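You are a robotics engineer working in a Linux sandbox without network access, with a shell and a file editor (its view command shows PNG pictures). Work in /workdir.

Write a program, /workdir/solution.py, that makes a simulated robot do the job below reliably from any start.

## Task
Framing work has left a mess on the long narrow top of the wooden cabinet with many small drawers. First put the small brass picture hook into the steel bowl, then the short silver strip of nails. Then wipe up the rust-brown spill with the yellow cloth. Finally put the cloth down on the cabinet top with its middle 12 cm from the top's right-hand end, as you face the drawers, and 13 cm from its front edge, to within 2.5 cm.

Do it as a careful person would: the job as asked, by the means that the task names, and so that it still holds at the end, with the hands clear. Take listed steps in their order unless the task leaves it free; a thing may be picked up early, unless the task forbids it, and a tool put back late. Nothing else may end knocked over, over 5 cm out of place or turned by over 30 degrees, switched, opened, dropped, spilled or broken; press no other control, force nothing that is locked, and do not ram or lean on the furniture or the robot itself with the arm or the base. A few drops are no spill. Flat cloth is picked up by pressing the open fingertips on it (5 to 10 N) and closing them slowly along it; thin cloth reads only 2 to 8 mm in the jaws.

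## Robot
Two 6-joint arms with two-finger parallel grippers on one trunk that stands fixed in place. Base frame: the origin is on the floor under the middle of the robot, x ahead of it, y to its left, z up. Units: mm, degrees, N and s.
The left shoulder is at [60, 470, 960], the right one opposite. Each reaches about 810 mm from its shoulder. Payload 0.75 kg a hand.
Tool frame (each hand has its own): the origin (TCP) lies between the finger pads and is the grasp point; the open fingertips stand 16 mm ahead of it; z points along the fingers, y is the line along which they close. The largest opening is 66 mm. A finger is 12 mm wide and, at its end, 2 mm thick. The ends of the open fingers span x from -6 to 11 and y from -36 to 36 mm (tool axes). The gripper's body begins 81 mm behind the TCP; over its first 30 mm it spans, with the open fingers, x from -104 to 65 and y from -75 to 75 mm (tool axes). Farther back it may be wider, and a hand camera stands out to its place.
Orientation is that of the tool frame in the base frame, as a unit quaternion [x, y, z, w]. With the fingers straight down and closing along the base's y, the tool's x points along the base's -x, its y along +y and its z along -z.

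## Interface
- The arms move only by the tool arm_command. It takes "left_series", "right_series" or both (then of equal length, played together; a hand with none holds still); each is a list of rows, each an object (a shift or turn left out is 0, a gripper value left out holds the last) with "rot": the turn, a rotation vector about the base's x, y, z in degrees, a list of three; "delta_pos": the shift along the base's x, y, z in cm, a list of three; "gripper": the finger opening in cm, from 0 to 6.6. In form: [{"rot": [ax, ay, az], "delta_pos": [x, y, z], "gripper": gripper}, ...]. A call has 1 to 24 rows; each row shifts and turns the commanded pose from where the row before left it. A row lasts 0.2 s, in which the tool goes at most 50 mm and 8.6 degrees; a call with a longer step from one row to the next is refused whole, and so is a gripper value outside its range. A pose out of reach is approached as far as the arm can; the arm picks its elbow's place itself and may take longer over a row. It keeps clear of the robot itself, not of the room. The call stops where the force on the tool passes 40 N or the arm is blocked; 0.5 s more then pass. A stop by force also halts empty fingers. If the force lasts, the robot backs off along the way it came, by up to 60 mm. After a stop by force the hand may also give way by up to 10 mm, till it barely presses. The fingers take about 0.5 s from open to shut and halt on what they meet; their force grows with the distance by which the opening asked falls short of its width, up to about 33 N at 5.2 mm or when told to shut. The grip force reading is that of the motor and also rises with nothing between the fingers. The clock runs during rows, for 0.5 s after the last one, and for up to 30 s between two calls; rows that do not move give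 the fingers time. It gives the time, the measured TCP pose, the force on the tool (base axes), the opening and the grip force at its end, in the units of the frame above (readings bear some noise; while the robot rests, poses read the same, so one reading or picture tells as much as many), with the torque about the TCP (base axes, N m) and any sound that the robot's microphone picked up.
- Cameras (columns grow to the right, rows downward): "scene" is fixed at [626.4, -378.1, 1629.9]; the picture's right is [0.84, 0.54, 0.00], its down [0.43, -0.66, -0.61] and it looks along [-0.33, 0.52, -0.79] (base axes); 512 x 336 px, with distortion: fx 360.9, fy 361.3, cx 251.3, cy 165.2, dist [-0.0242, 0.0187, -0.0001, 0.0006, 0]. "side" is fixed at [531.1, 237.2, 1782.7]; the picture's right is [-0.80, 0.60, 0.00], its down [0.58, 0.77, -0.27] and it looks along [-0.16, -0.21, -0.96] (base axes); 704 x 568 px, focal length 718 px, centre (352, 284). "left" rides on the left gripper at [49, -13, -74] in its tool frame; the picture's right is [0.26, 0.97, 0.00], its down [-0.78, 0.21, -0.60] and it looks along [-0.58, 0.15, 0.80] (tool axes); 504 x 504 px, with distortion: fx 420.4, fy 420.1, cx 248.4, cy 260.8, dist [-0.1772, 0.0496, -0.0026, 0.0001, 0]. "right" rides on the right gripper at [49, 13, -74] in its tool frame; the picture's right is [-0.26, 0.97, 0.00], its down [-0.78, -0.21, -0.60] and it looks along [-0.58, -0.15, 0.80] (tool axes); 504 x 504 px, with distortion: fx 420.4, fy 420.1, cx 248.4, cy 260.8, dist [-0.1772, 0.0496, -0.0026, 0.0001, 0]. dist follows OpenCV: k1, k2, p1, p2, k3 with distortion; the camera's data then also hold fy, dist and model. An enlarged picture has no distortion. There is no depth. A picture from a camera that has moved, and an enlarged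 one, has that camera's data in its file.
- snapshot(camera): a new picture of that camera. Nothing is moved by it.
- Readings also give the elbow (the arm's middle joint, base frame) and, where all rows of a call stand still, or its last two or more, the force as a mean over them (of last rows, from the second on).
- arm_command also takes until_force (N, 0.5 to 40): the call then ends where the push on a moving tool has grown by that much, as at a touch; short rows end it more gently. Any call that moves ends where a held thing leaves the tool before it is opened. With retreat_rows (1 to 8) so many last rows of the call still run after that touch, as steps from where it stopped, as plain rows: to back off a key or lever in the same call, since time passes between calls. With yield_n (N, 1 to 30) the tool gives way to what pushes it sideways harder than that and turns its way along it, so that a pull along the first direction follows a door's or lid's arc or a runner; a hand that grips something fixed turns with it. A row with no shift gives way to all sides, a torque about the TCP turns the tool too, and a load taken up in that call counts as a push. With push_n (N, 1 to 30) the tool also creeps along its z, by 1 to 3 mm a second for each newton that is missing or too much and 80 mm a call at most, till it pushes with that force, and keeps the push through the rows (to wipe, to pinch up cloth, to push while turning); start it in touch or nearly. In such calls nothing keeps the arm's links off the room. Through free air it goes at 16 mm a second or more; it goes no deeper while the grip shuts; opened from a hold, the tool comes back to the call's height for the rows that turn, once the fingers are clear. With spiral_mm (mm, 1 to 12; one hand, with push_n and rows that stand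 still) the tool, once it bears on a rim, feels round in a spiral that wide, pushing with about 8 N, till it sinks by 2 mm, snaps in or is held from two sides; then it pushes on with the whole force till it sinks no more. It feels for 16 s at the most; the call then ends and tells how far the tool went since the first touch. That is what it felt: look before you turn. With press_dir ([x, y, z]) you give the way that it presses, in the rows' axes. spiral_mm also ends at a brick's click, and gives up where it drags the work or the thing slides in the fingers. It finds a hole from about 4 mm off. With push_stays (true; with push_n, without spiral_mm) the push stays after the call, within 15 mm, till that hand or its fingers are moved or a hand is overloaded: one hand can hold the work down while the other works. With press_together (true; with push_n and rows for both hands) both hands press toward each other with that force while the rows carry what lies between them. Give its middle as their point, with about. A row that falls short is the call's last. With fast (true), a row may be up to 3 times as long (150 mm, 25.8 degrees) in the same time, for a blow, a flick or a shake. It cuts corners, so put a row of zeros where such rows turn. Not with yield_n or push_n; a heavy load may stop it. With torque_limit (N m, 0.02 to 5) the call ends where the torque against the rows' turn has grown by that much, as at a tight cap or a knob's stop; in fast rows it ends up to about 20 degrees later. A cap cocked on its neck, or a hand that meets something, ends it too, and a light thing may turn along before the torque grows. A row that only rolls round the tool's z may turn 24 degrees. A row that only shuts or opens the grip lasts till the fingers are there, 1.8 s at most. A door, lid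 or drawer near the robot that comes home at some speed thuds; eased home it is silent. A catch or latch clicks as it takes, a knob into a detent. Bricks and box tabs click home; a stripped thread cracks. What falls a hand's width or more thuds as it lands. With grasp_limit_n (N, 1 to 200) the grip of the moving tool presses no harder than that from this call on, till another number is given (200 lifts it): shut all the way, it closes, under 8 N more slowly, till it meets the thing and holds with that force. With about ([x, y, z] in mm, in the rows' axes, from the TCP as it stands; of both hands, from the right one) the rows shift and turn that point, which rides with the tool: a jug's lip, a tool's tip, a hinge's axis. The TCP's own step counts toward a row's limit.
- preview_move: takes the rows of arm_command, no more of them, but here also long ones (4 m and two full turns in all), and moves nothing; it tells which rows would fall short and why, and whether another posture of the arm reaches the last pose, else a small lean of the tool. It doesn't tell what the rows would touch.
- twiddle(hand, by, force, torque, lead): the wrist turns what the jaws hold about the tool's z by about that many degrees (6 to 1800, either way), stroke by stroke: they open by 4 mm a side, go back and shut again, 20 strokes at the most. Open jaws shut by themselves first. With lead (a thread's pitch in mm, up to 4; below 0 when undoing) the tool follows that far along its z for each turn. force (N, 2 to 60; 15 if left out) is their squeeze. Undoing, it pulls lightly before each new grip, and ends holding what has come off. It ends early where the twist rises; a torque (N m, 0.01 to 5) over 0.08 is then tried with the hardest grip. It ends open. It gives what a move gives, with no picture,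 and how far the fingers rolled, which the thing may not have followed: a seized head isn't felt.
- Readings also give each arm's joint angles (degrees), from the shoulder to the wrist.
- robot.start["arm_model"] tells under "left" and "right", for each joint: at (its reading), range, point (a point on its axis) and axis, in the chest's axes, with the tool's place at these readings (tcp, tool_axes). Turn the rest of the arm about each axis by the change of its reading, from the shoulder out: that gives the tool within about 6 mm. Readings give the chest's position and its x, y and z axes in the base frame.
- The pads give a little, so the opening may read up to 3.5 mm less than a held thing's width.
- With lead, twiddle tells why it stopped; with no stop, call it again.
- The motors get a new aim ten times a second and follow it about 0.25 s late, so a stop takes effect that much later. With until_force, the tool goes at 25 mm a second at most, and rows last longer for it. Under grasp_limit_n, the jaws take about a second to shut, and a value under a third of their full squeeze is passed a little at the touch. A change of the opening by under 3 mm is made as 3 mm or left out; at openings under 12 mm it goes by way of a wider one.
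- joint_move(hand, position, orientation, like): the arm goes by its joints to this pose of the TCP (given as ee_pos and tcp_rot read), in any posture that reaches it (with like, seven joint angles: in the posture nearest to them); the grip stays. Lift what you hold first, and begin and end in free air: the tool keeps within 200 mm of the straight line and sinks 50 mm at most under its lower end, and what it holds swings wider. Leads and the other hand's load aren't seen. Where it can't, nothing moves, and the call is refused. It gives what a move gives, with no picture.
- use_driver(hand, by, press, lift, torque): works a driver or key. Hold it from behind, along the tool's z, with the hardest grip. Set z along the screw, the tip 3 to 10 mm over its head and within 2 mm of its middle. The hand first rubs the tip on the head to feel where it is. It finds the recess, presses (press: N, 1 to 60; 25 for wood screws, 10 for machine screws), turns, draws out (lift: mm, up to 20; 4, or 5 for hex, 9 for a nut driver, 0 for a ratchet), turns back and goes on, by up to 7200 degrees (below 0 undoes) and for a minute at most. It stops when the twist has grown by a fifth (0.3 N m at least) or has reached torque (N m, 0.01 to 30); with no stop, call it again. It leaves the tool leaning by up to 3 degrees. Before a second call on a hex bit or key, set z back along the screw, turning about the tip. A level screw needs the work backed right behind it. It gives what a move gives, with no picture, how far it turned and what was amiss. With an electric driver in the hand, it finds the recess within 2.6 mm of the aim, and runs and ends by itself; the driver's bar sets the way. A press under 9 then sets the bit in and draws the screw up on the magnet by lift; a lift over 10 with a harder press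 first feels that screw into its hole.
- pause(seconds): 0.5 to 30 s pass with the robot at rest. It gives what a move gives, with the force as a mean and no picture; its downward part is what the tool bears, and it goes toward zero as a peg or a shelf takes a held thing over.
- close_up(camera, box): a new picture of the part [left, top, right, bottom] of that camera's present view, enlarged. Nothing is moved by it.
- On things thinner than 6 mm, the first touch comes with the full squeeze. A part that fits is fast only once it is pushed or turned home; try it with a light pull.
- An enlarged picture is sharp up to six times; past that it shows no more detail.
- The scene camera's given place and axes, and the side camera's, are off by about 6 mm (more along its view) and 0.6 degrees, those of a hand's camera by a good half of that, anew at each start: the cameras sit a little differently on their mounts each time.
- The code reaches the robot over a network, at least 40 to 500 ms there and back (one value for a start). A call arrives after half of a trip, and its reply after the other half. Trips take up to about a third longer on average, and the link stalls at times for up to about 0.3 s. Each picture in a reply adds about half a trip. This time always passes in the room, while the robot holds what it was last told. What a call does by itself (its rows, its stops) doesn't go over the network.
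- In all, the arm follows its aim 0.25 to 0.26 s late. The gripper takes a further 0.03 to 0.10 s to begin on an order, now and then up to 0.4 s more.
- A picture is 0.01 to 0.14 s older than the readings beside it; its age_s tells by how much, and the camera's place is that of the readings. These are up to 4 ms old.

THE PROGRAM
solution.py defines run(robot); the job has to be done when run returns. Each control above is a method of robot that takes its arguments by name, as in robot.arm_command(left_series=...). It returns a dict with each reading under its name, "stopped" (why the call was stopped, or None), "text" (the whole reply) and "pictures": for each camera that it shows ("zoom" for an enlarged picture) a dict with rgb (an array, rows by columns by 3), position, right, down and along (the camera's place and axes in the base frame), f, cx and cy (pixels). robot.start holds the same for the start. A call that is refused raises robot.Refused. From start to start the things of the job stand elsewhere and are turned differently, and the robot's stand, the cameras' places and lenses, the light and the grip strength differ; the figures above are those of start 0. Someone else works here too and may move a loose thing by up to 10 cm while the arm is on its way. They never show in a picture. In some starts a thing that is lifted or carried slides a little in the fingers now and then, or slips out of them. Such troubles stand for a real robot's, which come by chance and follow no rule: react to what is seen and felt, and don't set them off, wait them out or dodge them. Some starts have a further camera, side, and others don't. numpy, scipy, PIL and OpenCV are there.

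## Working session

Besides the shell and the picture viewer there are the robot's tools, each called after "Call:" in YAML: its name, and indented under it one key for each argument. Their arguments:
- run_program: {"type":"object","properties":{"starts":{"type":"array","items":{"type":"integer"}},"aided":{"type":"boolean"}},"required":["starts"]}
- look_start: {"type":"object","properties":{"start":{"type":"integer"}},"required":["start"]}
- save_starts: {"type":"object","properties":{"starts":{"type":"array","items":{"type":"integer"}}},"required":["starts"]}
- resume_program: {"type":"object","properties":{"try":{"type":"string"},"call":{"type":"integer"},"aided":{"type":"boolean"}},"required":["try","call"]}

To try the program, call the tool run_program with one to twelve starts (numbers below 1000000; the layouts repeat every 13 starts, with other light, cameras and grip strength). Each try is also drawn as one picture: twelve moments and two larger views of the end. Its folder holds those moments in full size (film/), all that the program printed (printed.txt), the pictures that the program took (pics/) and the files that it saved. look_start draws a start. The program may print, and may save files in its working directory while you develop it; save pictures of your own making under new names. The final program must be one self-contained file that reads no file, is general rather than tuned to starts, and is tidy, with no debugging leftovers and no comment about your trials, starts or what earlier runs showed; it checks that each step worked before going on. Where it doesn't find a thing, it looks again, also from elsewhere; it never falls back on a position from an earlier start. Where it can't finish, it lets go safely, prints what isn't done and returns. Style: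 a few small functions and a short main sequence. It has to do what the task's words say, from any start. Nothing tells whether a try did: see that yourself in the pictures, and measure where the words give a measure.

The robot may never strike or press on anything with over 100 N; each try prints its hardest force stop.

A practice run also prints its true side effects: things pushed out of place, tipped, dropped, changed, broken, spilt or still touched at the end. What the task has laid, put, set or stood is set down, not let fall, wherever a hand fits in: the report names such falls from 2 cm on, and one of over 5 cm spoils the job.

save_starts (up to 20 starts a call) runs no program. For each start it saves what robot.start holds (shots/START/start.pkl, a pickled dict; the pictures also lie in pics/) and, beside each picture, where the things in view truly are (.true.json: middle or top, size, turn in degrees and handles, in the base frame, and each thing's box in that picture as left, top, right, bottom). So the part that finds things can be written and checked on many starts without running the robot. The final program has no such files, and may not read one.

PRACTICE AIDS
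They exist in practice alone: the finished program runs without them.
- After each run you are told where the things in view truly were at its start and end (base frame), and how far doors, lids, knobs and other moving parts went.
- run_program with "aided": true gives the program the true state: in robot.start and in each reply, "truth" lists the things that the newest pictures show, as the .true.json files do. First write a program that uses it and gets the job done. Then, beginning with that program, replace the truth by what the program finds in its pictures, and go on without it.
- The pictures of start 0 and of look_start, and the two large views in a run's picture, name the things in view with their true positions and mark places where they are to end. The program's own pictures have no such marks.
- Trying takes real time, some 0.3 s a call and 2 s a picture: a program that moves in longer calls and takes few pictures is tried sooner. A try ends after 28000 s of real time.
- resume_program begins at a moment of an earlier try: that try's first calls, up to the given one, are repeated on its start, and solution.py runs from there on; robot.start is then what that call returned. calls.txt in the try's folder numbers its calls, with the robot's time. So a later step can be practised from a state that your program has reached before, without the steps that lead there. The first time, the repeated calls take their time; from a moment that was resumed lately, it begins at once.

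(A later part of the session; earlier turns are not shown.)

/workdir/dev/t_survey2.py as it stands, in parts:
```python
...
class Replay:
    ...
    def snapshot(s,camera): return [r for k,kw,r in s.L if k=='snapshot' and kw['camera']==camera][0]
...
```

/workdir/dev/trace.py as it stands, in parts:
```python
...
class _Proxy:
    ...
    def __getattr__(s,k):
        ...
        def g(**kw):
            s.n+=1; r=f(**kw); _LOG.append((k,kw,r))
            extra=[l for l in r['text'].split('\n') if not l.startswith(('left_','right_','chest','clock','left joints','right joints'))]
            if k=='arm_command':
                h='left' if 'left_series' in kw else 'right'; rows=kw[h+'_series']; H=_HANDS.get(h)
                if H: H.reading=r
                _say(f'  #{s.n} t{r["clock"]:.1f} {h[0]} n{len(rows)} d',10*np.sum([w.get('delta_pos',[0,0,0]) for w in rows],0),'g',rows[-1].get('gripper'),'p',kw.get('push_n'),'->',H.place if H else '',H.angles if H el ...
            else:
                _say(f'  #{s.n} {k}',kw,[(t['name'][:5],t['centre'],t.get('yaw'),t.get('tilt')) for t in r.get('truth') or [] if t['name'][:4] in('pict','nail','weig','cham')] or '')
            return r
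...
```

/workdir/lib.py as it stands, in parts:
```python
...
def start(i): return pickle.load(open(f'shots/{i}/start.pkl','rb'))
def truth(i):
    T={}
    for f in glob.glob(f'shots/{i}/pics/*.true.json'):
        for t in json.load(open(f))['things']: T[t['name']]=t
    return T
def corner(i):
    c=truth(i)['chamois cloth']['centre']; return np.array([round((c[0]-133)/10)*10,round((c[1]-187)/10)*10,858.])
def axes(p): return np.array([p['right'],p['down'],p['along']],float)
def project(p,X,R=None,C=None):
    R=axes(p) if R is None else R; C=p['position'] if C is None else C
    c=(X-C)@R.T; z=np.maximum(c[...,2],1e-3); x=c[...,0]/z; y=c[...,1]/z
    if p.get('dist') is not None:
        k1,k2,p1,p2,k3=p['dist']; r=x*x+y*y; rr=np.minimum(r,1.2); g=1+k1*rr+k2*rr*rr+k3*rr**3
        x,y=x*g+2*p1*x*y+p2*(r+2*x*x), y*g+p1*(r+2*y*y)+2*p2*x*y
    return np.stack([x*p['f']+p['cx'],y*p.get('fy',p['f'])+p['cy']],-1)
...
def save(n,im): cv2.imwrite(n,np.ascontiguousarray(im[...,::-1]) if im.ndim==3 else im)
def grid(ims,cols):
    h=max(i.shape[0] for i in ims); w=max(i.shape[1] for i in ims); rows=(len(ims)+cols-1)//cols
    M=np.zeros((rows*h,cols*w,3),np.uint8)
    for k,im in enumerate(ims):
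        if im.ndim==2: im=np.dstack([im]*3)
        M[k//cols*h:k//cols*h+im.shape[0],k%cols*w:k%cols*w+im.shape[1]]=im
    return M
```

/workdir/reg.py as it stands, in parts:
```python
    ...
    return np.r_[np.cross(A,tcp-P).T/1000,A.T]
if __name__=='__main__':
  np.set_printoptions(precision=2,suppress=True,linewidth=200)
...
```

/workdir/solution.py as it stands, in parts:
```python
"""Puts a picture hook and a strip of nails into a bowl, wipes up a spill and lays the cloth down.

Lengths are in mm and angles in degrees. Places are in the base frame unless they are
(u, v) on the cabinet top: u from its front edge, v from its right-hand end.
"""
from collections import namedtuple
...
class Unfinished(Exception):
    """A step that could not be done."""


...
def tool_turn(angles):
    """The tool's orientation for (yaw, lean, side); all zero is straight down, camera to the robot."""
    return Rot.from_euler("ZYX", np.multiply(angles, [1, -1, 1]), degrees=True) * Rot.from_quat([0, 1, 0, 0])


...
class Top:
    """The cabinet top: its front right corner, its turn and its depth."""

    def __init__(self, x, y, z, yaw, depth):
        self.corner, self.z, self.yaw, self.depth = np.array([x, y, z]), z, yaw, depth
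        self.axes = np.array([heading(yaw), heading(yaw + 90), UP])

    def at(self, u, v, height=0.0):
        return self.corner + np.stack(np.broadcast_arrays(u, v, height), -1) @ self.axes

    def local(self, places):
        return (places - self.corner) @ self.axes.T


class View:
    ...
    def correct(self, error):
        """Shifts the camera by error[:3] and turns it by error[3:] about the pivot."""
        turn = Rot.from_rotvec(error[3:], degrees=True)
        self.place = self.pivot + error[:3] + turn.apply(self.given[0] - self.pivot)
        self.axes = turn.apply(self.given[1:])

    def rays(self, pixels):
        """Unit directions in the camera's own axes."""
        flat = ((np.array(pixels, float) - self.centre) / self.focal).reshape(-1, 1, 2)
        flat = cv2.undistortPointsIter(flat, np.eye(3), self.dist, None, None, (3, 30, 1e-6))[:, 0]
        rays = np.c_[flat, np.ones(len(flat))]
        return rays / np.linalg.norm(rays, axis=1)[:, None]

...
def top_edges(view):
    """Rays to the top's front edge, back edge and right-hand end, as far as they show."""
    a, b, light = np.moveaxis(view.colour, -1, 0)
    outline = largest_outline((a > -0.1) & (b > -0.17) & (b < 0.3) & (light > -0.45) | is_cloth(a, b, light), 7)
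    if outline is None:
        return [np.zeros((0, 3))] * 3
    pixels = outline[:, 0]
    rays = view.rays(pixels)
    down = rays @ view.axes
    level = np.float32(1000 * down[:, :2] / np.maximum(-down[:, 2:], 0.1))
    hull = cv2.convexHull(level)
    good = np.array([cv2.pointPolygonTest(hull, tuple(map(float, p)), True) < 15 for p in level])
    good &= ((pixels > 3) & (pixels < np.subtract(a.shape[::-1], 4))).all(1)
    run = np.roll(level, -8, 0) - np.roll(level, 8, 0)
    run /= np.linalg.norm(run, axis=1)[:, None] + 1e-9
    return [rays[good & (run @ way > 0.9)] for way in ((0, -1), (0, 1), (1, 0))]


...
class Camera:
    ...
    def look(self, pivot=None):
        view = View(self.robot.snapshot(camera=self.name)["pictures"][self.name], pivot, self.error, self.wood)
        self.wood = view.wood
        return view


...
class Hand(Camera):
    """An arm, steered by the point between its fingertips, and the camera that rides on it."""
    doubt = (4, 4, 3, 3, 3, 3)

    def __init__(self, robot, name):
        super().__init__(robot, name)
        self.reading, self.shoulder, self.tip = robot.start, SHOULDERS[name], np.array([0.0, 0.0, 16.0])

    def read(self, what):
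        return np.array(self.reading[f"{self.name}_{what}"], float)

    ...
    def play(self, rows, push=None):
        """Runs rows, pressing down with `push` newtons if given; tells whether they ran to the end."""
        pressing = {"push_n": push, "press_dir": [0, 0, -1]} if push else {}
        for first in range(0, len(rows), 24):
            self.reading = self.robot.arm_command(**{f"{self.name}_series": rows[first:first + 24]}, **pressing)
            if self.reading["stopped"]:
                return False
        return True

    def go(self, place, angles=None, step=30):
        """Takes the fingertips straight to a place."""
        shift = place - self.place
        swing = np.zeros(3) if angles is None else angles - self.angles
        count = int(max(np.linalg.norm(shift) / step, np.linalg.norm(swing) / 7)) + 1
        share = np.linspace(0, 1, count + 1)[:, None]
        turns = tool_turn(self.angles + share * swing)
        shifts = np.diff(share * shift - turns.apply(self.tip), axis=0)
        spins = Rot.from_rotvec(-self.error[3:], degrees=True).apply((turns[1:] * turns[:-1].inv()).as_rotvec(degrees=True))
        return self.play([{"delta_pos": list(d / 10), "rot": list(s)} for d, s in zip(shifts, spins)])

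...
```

View /workdir/v/a.png

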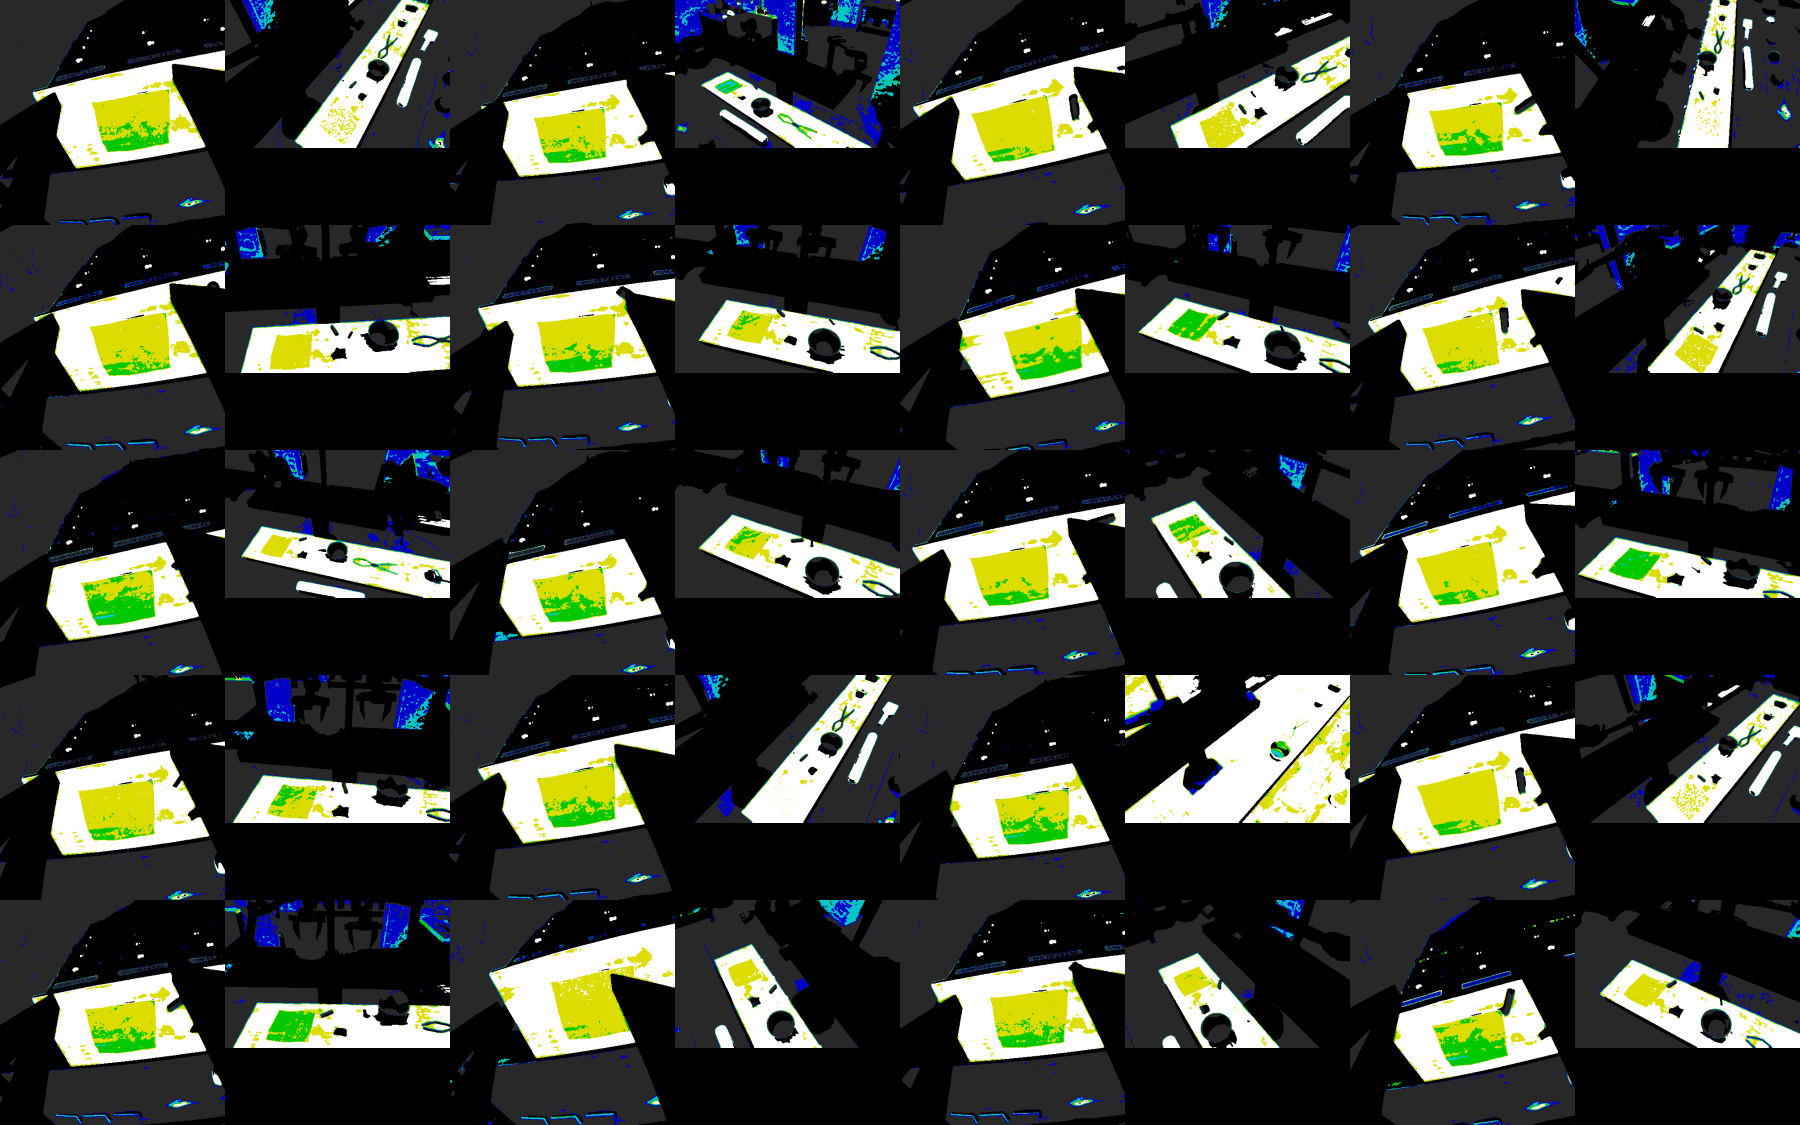

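```bash
cd /workdir && cat > dev/main.py <<'EOF'
"""Puts a picture hook and a strip of nails into a bowl, wipes up a spill and lays the cloth down.

Lengths are in mm and angles in degrees. Places are in the base frame unless they are
(u, v) on the cabinet top: u from its front edge, v from its right-hand end.
"""
from collections import namedtuple
from itertools import product

import cv2
import numpy as np
from scipy.optimize import least_squares
from scipy.spatial.transform import Rotation as Rot

Kind = namedtuple("Kind", "name length width height colour seat")
Thing = namedtuple("Thing", "place yaw")

CLOTH_GOAL = (130, 120)
BOWL_RADIUS, BOWL_HEIGHT, BOWL_FLOOR = 59, 60, 6
SHOULDERS = {"left": np.array([60, 470, 960]), "right": np.array([60, -470, 960])}
ARM, WRIST = 580, 216           # shoulder to wrist when nearly stretched; wrist to fingertips
SAFE, HOVER = 100, 35           # fingertip heights: clear of the bowl; clear of the small things
UP = np.array([0.0, 0.0, 1.0])
GRID = np.mgrid[-70:400, -70:1000]      # (u, v) of the cells of a plan view


class Unfinished(Exception):
    """A step that could not be done."""


def heading(yaw):
    return np.array([np.cos(np.radians(yaw)), np.sin(np.radians(yaw)), 0.0])


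def bearing(way):
    return np.degrees(np.arctan2(way[1], way[0]))


def span(way):
    return np.linalg.norm(way[..., :2], axis=-1)


def tool_turn(angles):
    """The tool's orientation for (yaw, lean, side); all zero is straight down, camera to the robot."""
    return Rot.from_euler("ZYX", np.multiply(angles, [1, -1, 1]), degrees=True) * Rot.from_quat([0, 1, 0, 0])


# ---------------------------------------------------------------- pictures
# A colour is a = log(R/G), b = log(G/B) and light = log(G), each less that of the top's wood.

def is_brass(a, b, light):
    return (b > 0.2) & (a < 0.2)


def is_steel(a, b, light):
    return a + b < -0.3


def is_cloth(a, b, light):
    return (a < -0.065) & (b > -0.1) & (b < 0.25) & (light > -0.6)


def is_rust(a, b, light):
    return (a > -0.05) & (b < -0.09) & (light > -1.1) & (light < -0.3)


HOOK = Kind("picture hook", 40, 14, 3, is_brass, 14)
NAILS = Kind("strip of nails", 60, 12, 9, is_steel, -12)


def disc(size):
    return cv2.getStructuringElement(cv2.MORPH_ELLIPSE, (size, size))


def grown(mask, by):
    return cv2.dilate(mask.astype(np.uint8), disc(2 * by + 1)) > 0


def outlines(mask, thinnest):
    """The outlines of the mask's patches, largest first."""
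    mask = cv2.morphologyEx(mask.astype(np.uint8), cv2.MORPH_OPEN, disc(thinnest))
    found = cv2.findContours(mask, cv2.RETR_EXTERNAL, cv2.CHAIN_APPROX_NONE)[0]
    return sorted(found, key=cv2.contourArea, reverse=True)


def wood_colour(colour, guess):
    """The commonest colour near the guess; with no guess, near the richest of the bright colours."""
    if guess is None:
        richness = np.where(colour[..., 2] > np.percentile(colour[..., 2], 95) - 0.6, colour[..., :2].sum(-1), 0)
        guess = np.median(colour[richness > np.percentile(richness, 93)], 0)
    for _ in range(4):
        alike = colour[(abs(colour - guess) < (0.06, 0.09, 0.6)).all(-1)]
        guess = np.median(alike, 0) if len(alike) > 5000 else guess
    return guess


class Top:
    """The cabinet top: its front right corner, its turn and its depth."""

    def __init__(self, x, y, z, yaw, depth):
        self.corner, self.z, self.yaw, self.depth = np.array([x, y, z]), z, yaw, depth
        self.axes = np.array([heading(yaw), heading(yaw + 90), UP])

    def at(self, u, v, height=0.0):
        return self.corner + np.stack(np.broadcast_arrays(u, v, height), -1) @ self.axes

    def local(self, places):
        return (places - self.corner) @ self.axes.T

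    def margin(self, places):
        """How far places lie within the top's edges."""
        u, v, _ = np.moveaxis(self.local(places), -1, 0)
        return np.minimum(np.minimum(u, self.depth - u), v)


class View:
    """One picture's colours, with its camera's lens and place."""

    def __init__(self, picture, wood=None, pivot=0):
        logs = np.log(cv2.GaussianBlur(picture["rgb"].astype(np.float32), (0, 0), 1) + 2)
        colour = np.dstack([logs[..., 0] - logs[..., 1], logs[..., 1] - logs[..., 2], logs[..., 1]])
        self.wood = wood_colour(colour, wood)
        self.colour = colour - self.wood
        self.focal = np.array([picture["f"], picture.get("fy", picture["f"])])
        self.centre = np.array([picture["cx"], picture["cy"]])
        self.dist = np.array(picture.get("dist", np.zeros(5)), float)
        self.given = np.array([picture[key] for key in ("position", "right", "down", "along")], float)
        self.pivot, self.place, self.axes = pivot, self.given[0], self.given[1:]

    def correct(self, error):
        """Shifts the camera by error[:3] and turns it by error[3:] about the pivot."""
        turn = Rot.from_rotvec(error[3:], degrees=True)
        self.place = self.pivot + error[:3] + turn.apply(self.given[0] - self.pivot)
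        self.axes = turn.apply(self.given[1:])

    def rays(self, pixels):
        """Unit directions in the camera's own axes."""
        flat = ((np.array(pixels, float) - self.centre) / self.focal).reshape(-1, 1, 2)
        flat = cv2.undistortPointsIter(flat, np.eye(3), self.dist, None, None, (3, 30, 1e-6))[:, 0]
        rays = np.c_[flat, np.ones(len(flat))]
        return rays / np.linalg.norm(rays, axis=1)[:, None]

    def pixels(self, places):
        seen = (places - self.place) @ self.axes.T
        x, y = np.moveaxis(seen[..., :2] / np.maximum(seen[..., 2:], 1), -1, 0)
        k1, k2, p1, p2, k3 = self.dist
        r = np.minimum(x * x + y * y, 1.2)
        gain = 1 + r * (k1 + r * (k2 + r * k3))
        bent = [x * gain + 2 * p1 * x * y + p2 * (r + 2 * x * x), y * gain + 2 * p2 * x * y + p1 * (r + 2 * y * y)]
        return np.where(seen[..., 2:] > 1, np.stack(bent, -1) * self.focal + self.centre, -9)

    def plan(self, top, height=0.0, margin=2):
        """The colours on the grid at a height over the top; NaN where hidden or seen beside the top."""
        places = top.at(*GRID, height)
        colour = cv2.remap(self.colour, np.float32(self.pixels(places)), None, cv2.INTER_LINEAR,
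                           borderValue=(np.nan,) * 3)
        behind = places + (places - self.place) * height / (self.place[2] - top.z - height)
        colour[top.margin(behind) < margin] = np.nan
        return np.moveaxis(colour, -1, 0)


# ---------------------------------------------------------------- finding things

def top_edges(view):
    """Rays to the top's front edge, back edge and right-hand end, as far as they show."""
    a, b, light = np.moveaxis(view.colour, -1, 0)
    found = outlines((a + b > -0.25) & (light > -0.5), 7)
    if not found:
        return [np.zeros((0, 3))] * 3
    pixels = np.concatenate(found[:1])[:, 0]
    rays = view.rays(pixels)
    down = rays @ view.axes
    level = down[:, :2] / np.maximum(-down[:, 2:], 0.1)
    run = np.roll(level, -8, 0) - np.roll(level, 8, 0)
    hidden = grown(np.pad(np.isnan(a[1:-1, 1:-1]), 1, constant_values=True), 6)[pixels[:, 1], pixels[:, 0]]
    return [rays[~hidden & (run @ way > 0.9 * span(run))] for way in ((0, -1), (0, 1), (1, 0))]


def fit_top(views):
    """The top, and each hand's error of place and turn, that agree best with the edges in its views."""
    edges = [[top_edges(view) for view in own] for own in views]
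    doubt = np.tile([4, 4, 3, 3, 3, 3], len(views))

    def misses(x, cap):
        top = Top(*x[:5])
        lines = [(top.corner, top.axes[1]), (top.at(top.depth, 0), top.axes[1]), (top.corner, top.axes[0])]
        result = []
        for own, own_edges, error in zip(views, edges, x[5:].reshape(-1, 6)):
            for view, seen in zip(own, own_edges):
                view.correct(error)
                for rays, (point, way) in zip(seen, lines):
                    normal = view.axes @ np.cross(point - view.place, way)
                    result.append(view.focal[0] * rays @ normal / np.linalg.norm(normal))
        miss = np.concatenate(result)
        return np.r_[0.1 * np.sign(miss) * cap * np.sqrt(np.log1p((miss / cap) ** 2)), x[5:] / doubt]

    x = np.r_[400, -300, 800, 0, 300, 0 * doubt]
    for cap in (50, 10, 3):
        x = least_squares(misses, x, args=(cap,), x_scale="jac").x
    return Top(*x[:5]), x[5:].reshape(-1, 6)


def best_match(evidence, patterns):
    """The highest score of any pattern on a plan view, which pattern it was, and its (u, v)."""
    scores = np.array([cv2.filter2D(np.float32(evidence), -1, np.float32(p), borderType=0) for p in patterns])
    which, row, column = np.unravel_index(scores.argmax(), scores.shape)
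    return scores.max(), which, GRID[:, row, column]


def bar_pattern(kind, yaw):
    """Scores up to 1 on a bar of the thing's size that stands free at its sides and ends."""
    cells = np.moveaxis(np.mgrid[-45:46, -45:46], 0, -1)
    along = abs(cells @ heading(yaw)[:2]) - kind.length / 2
    across = abs(cells @ heading(yaw + 90)[:2]) - kind.width / 2
    body = np.clip(0.5 - along / 6, 0, 1) * np.clip(0.5 - across / 4, 0, 1)
    sides = (along < 0) * np.clip(across / 4, 0, 1) * (across < 9)
    ends = (across < 0) * np.clip(along / 10, 0, 1) * (along < 14)
    return body / body.sum() - 0.6 * sides / sides.sum() - 0.5 * ends / ends.sum()


def find_small(view, top, kind):
    yaws = range(0, 180, 5)
    score, which, (u, v) = best_match(kind.colour(*view.plan(top, kind.height)), [bar_pattern(kind, y) for y in yaws])
    SCORE[0] = score
    return Thing(top.at(u, v), top.yaw + yaws[which]) if score > 0.45 else None


def find_bowl(view, top):
    """The middle of the bowl's foot, from the circle of its rim."""
    colour = view.plan(top, BOWL_HEIGHT, margin=-np.inf)
    evidence = np.where(np.isnan(colour[0]), 0, is_steel(*colour) - 0.5)
    out = np.hypot(*np.mgrid[-75:76, -75:76])
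    rings = [np.sign(radius - out) * np.clip(9 - abs(radius - out), 0, None) / (radius * 254)
             for radius in BOWL_RADIUS + np.arange(-3.5, 4)]
    score, which, (u, v) = best_match(evidence, rings)
    SCORE[0] = score, which
    return top.at(u, v) if score > 0.35 and top.margin(top.at(u, v)) > 0 else None


def find_cloth(view, top):
    """The middle of the cloth, if all of it is in view."""
    colour = view.plan(top, 1, margin=-30)
    found = outlines(is_cloth(*colour), 9)
    if not found or cv2.contourArea(found[0]) < 6000:
        return None
    columns, rows = found[0][:, 0].T
    SCORE[0] = cv2.contourArea(found[0]), grown(np.isnan(colour[0]), 3)[rows, columns].mean()
    if grown(np.isnan(colour[0]), 3)[rows, columns].mean() > 0.1:
        return None
    moments = cv2.moments(found[0])
    return top.at(*(GRID[:, 0, 0] + np.array([moments["m01"], moments["m10"]]) / moments["m00"]))


SCORE = [0]


# ---------------------------------------------------------------- the hands

class Hand:
    """An arm, steered by the point between its fingertips, and the camera that rides on it."""

    def __init__(self, robot, name):
        self.robot, self.name, self.shoulder, self.reading = robot, name, SHOULDERS[name], robot.start
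        self.error, self.tip, self.wood = np.zeros(6), np.array([0.0, 0.0, 16.0]), None

    def read(self, what):
        return np.array(self.reading[f"{self.name}_{what}"], float)

    @property
    def turn(self):
        return Rot.from_rotvec(self.error[3:], degrees=True) * Rot.from_quat(self.read("tcp_rot"))

    @property
    def angles(self):
        return (self.turn * tool_turn((0, 0, 0)).inv()).as_euler("ZYX", degrees=True) * [1, -1, 1]

    @property
    def place(self):
        return self.read("ee_pos") + self.error[:3] + self.turn.apply(self.tip)

    def look(self, fingers=False):
        """A view from the hand, with its own fingers blanked out unless they are asked for."""
        view = View(self.robot.snapshot(camera=self.name)["pictures"][self.name], self.wood, self.read("ee_pos"))
        view.correct(self.error)
        if self.wood is None:
            self.wood = view.wood
        zone, inner = np.zeros(view.colour.shape[:2], np.uint8), self.read("width") / 2 - 5
        for side in () if fingers else (-1, 1):
            corners = np.array([[0, inner, 7], [0, inner, -20], [-9, inner, -70], [0, 120, -70], [0, 120, 7]])
            cv2.fillPoly(zone, [np.int32(view.pixels(self.place + self.turn.apply(corners * [1, side, 1])))], 1)
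        view.colour[grown(zone & (view.colour[..., 2] < -0.75), 3)] = np.nan
        return view

    def play(self, rows, push=None):
        """Runs rows, pressing down with `push` newtons if given; tells whether they ran to the end."""
        pressing = {"push_n": push, "press_dir": [0, 0, -1]} if push else {}
        for first in range(0, len(rows), 24):
            self.reading = self.robot.arm_command(**{f"{self.name}_series": rows[first:first + 24]}, **pressing)
            if self.reading["stopped"]:
                return False
        return True

    def go(self, place, angles=None, step=30):
        """Takes the fingertips straight to a place."""
        shift = place - self.place
        swing = np.zeros(3) if angles is None else angles - self.angles
        count = int(max(np.linalg.norm(shift) / step, np.linalg.norm(swing) / 7)) + 1
        share = np.linspace(0, 1, count + 1)[:, None]
        turns = tool_turn(self.angles + share * swing)
        shifts = np.diff(share * shift - turns.apply(self.tip), axis=0)
        spins = (turns[1:] * turns[:-1].inv()).as_rotvec(degrees=True)
        spins = Rot.from_rotvec(-self.error[3:], degrees=True).apply(spins)
        return self.play([{"delta_pos": list(d / 10), "rot": list(s)} for d, s in zip(shifts, spins)])

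    def jaws(self, opening, rows=3, push=None):
        widths = np.linspace(np.clip(self.read("width"), 0, 66), opening, rows + 1)[1:]
        return self.play([{"gripper": float(width) / 10} for width in widths], push)
EOF
cat > dev/probe2.py <<'EOF'

def run(robot):
    left, right = Hand(robot,'left'), Hand(robot,'right')
    views=[]
    for hand,poses in ((right,[((330,-300,1000),(25,8,0)),((400,-260,1060),(15,-8,0)),((320,-210,1110),(15,8,0))]),(left,[((320,130,1000),(-50,8,0)),((400,160,1060),(-40,-5,0)),((320,130,1100),(-15,8,0))])):
        own=[]
        for p,a in poses:
            hand.go(np.array(p),np.array(a)); own.append(hand.look())
        views.append(own)
    top,(right.error,left.error)=fit_top(views)
    print(top.corner.round(1),round(top.yaw,2),round(top.depth,1),left.error.round(1),right.error.round(1))
    left.jaws(0); left.look(); left.jaws(66)
EOF
cat > dev/t_find.py <<'EOF'
import sys; sys.path.insert(0,'.')
from lib import *
import time
exec(open('dev/main.py').read())
np.set_printoptions(precision=1,suppress=True,linewidth=220)
def rep(v,top,T):
    o=''
    for kind,n in ((HOOK,'picture hook'),(NAILS,'nail strip')):
        f=find_small(v,top,kind); o+=f' {n[:4]} {SCORE[0]:.2f}'
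        if f: o+=f' {(f.place-T[n]["centre"])[:2].round().astype(int)} {(f.yaw-T[n]["yaw"]+90)%180-90:.0f}'
    f=find_bowl(v,top); o+=f' bowl {SCORE[0][0]:.2f} {SCORE[0][1]}'
    if f is not None: o+=f' {(f-T["weighing bowl"]["centre"])[:2].round().astype(int)}'
    SCORE[0]=0,0; f=find_cloth(v,top); o+=f' cloth {SCORE[0][0]:.0f} {SCORE[0][1]:.2f}'
    if f is not None: o+=f' {(f-T["chamois cloth"]["centre"])[:2].round().astype(int)}'
    return o
if __name__=='__main__':
  for i in range(20):
    s=start(i); top=Top(*corner(i),0,260); T=truth(i%13); T.update(truth(i))
    for cam in ('scene','side'):
        print(i,cam[:2],rep(View(s['pictures'][cam]),top,T))
EOF
cat dev/main.py dev/probe2.py dev/trace.py > solution.py; time python3 dev/t_find.py
```

```text
0 sc  pict 0.65 [-3 -9] 1 nail 0.77 [-4 -8] 2 bowl 0.80 5 [ -5 -10] cloth 24056 0.00 [-4 -3]
0 si  pict 0.84 [-5 -8] 1 nail 0.86 [-4 -8] 2 bowl 0.93 6 [-4 -7] cloth 25234 0.00 [ -3 -10]
1 sc  pict 0.40 nail 0.71 [ 6 -2] 1 bowl 0.80 5 [13  8] cloth 23686 0.00 [9 8]
1 si  pict 0.82 [1 5] 0 nail 0.79 [2 5] 1 bowl 0.91 6 [3 3] cloth 24720 0.00 [0 5]
2 sc  pict 0.74 [-3  0] -3 nail 0.77 [ 0 -2] 0 bowl 0.56 7 [4 0] cloth 24805 0.12
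2 si  pict 0.87 [-4  8] 2 nail 0.91 [-4  7] 0 bowl 0.71 7 [-3 10] cloth 25386 0.00 [-3  6]
3 sc  pict 0.72 [1 4] 0 nail 0.83 [-3  4] 2 bowl 0.68 6 [-3  2] cloth 24124 0.00 [-3  4]
3 si  pict 0.84 [ 3 -2] 0 nail 0.88 [ 2 -3] -3 bowl 0.71 6 [ 2 -2] cloth 24974 0.00 [ 3 -4]
4 sc  pict 0.79 [-16 -19] 1 nail 0.73 [-13 -21] 1 bowl 0.74 6 [-12 -20] cloth 25358 0.00 [-13 -21]
4 si  pict 0.82 [6 5] 1 nail 0.84 [6 4] 1 bowl 0.73 7 [5 6] cloth 24194 0.00 [11  2]
5 sc  pict 0.74 [-1 -3] 5 nail 0.70 [-2 -5] 0 bowl 0.91 6 [ 0 -4] cloth 25428 0.00 [-3 -7]
5 si  pict 0.79 [5 1] 0 nail 0.83 [3 2] 0 bowl 0.88 6 [5 0] cloth 24770 0.00 [3 2]
6 sc  pict 0.37 nail 0.79 [-7  2] -3 bowl 0.83 7 [-2  4] cloth 25651 0.00 [-9  0]
6 si  pict 0.81 [2 4] -2 nail 0.90 [2 3] 2 bowl 0.88 6 [1 4] cloth 24780 0.00 [3 3]
7 sc  pict 0.59 [-3 -2] -6 nail 0.82 [-2  0] 0 bowl 0.57 7 [-1  2] cloth 25188 0.04 [-2  0]
7 si  pict 0.83 [  3 -14] -1 nail 0.91 [  4 -15] 0 bowl 0.94 6 [  4 -13] cloth 25299 0.00 [  4 -16]
8 sc  pict 0.84 [-1  0] 0 nail 0.62 [-4  3] 0 bowl 0.82 5 [ 1 -1] cloth 23814 0.00 [-4  0]
8 si  pict 0.88 [-3  2] 0 nail 0.88 [-2  1] 0 bowl 0.86 6 [-3  0] cloth 24308 0.00 [-1  2]
9 sc  pict 0.61 [2 5] 3 nail 0.80 [0 3] -1 bowl 0.88 7 [2 6] cloth 25617 0.00 [1 3]
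9 si  pict 0.76 [ 0 -1] -2 nail 0.83 [ 0 -2] -1 bowl 0.87 6 [ 1 -2] cloth 25064 0.00 [-1 -2]
10 sc  pict 0.77 [ 3 -2] 0 nail 0.81 [ 2 -4] 1 bowl 0.89 6 [ 2 -2] cloth 24779 0.00 [ 2 -4]
10 si  pict 0.74 [2 0] 0 nail 0.89 [ -16 -259] -9 bowl 0.87 6 [ 2 -1] cloth 24471 0.00 [1 1]
11 sc  pict 0.66 [ 5 -2] 5 nail 0.81 [ 2 -7] 0 bowl 0.46 5 [ 6 -5] cloth 25013 0.00 [ 3 -3]
11 si  pict 0.84 [0 1] 0 nail 0.86 [-1  0] 0 bowl 0.76 6 [-1  1] cloth 24112 0.00 [ 3 -3]
12 sc  pict 0.75 [-4  1] 4 nail 0.84 [ 0 -1] -2 bowl 0.42 7 [ 3 -3] cloth 24780 0.00 [-6 -1]
12 si  pict 0.84 [-4  5] -1 nail 0.83 [-2  6] -2 bowl 0.69 7 [-3  6] cloth 25102 0.00 [-2  5]
13 sc  pict 0.63 [-7  5] 1 nail 0.83 [-7  6] 2 bowl 0.75 6 [-5  7] cloth 24706 0.00 [-5  5]
13 si  pict 0.73 [1 6] 1 nail 0.84 [1 7] -3 bowl 0.82 6 [0 5] cloth 24298 0.00 [0 7]
14 sc  pict 0.79 [-12   0] 0 nail 0.63 [123 364] 1 bowl 0.77 5 [-9 -4] cloth 23954 0.00 [-10   2]
14 si  pict 0.81 [2 5] 0 nail 0.81 [1 5] 1 bowl 0.87 6 [3 6] cloth 24859 0.00 [2 4]
15 sc  pict 0.67 [ 4 13] -8 nail 0.78 [ 5 13] 0 bowl 0.55 7 [10 12] cloth 24388 0.00 [ 4 13]
15 si  pict 0.82 [-3 -3] 2 nail 0.91 [-2 -3] 0 bowl 0.76 6 [ 0 -3] cloth 24926 0.00 [-3 -3]
16 sc  pict 0.59 [-8 -4] 0 nail 0.82 [-12  -5] 2 bowl 0.42 5 [-8 -5] cloth 25221 0.00 [-13  -4]
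16 si  pict 0.86 [ 3 -2] 0 nail 0.90 [ 3 -4] 2 bowl 0.84 6 [ 1 -3] cloth 24914 0.00 [ 3 -3]
17 sc  pict 0.66 [ 8 -1] 1 nail 0.87 [10 -4] 1 bowl 0.86 6 [10 -1] cloth 24704 0.00 [13 -4]
17 si  pict 0.79 [-7  1] 1 nail 0.82 [-8  1] 1 bowl 0.85 6 [-6  1] cloth 22782 0.00 [-4  5]
18 sc  pict 0.73 [7 1] 0 nail 0.85 [ 2 -1] -5 bowl 0.87 5 [5 0] cloth 24260 0.00 [4 2]
18 si  pict 0.74 [-5 -7] 0 nail 0.79 [-5 -6] 0 bowl 0.89 6 [-6 -8] cloth 24773 0.02 [-6 -6]
19 sc  pict 0.67 [ 7 -3] 3 nail 0.84 [ 5 -8] -3 bowl 0.89 6 [ 7 -4] cloth 25182 0.00 [ 3 -9]
19 si  pict 0.78 [1 3] -2 nail 0.89 [-1  3] 2 bowl 0.88 5 [-1  1] cloth 24404 0.00 [-1  3]
real	2m6.884s
user	1m58.712s
sys	0m9.040s
```

```bash
cd /workdir && cat > dev/t_tip.py <<'EOF'
import sys; sys.path.insert(0,'.')
from lib import *
exec(open('dev/main.py').read())
np.set_printoptions(precision=2,suppress=True,linewidth=220)
ims=[]
for d in sorted(glob.glob('runs/008*')):
    L=pickle.load(open(d+'/log.pkl','rb'))
    class R:
        start=L[7][2]
        def snapshot(s,camera): return s.r
    r=R(); r.r=L[8][2]; h=Hand(r,'left'); v=h.look(True)
    p=v.pixels(h.place); x,y=np.int32(p); im=r.r['pictures']['left']['rgb'].copy()
    cv2.circle(im,(x,y),2,(0,255,0),-1)
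    ims.append(cv2.resize(im[y-50:y+50,x-50:x+50],None,fx=3,fy=3))
    l=v.colour[y-50:y+50,x-50:x+50,2]
    ims.append(cv2.resize(np.uint8((l<-0.75)*80+(l<-0.9)*80+(l<-1.1)*80),None,fx=3,fy=3))
    for k,j in ((2,3),(7,8)):
        h.reading=L[k][2]; r.r=L[j][2]; v=h.look(); im=r.r['pictures']['left']['rgb'].copy(); im[np.isnan(v.colour[...,0])]=(0,0,120); ims.append(cv2.resize(im,(300,300)))
save('v/a.png',grid(ims[:24],4*1+2-2+4))
EOF
python3 dev/t_tip.py; python3 - <<'EOF'
import cv2
im=cv2.imread('/workdir/v/a.png'); cv2.imwrite('/workdir/v/a.png',cv2.resize(im,None,fx=0.7,fy=0.7,interpolation=cv2.INTER_AREA))
EOF
```

```text
(no output)
```

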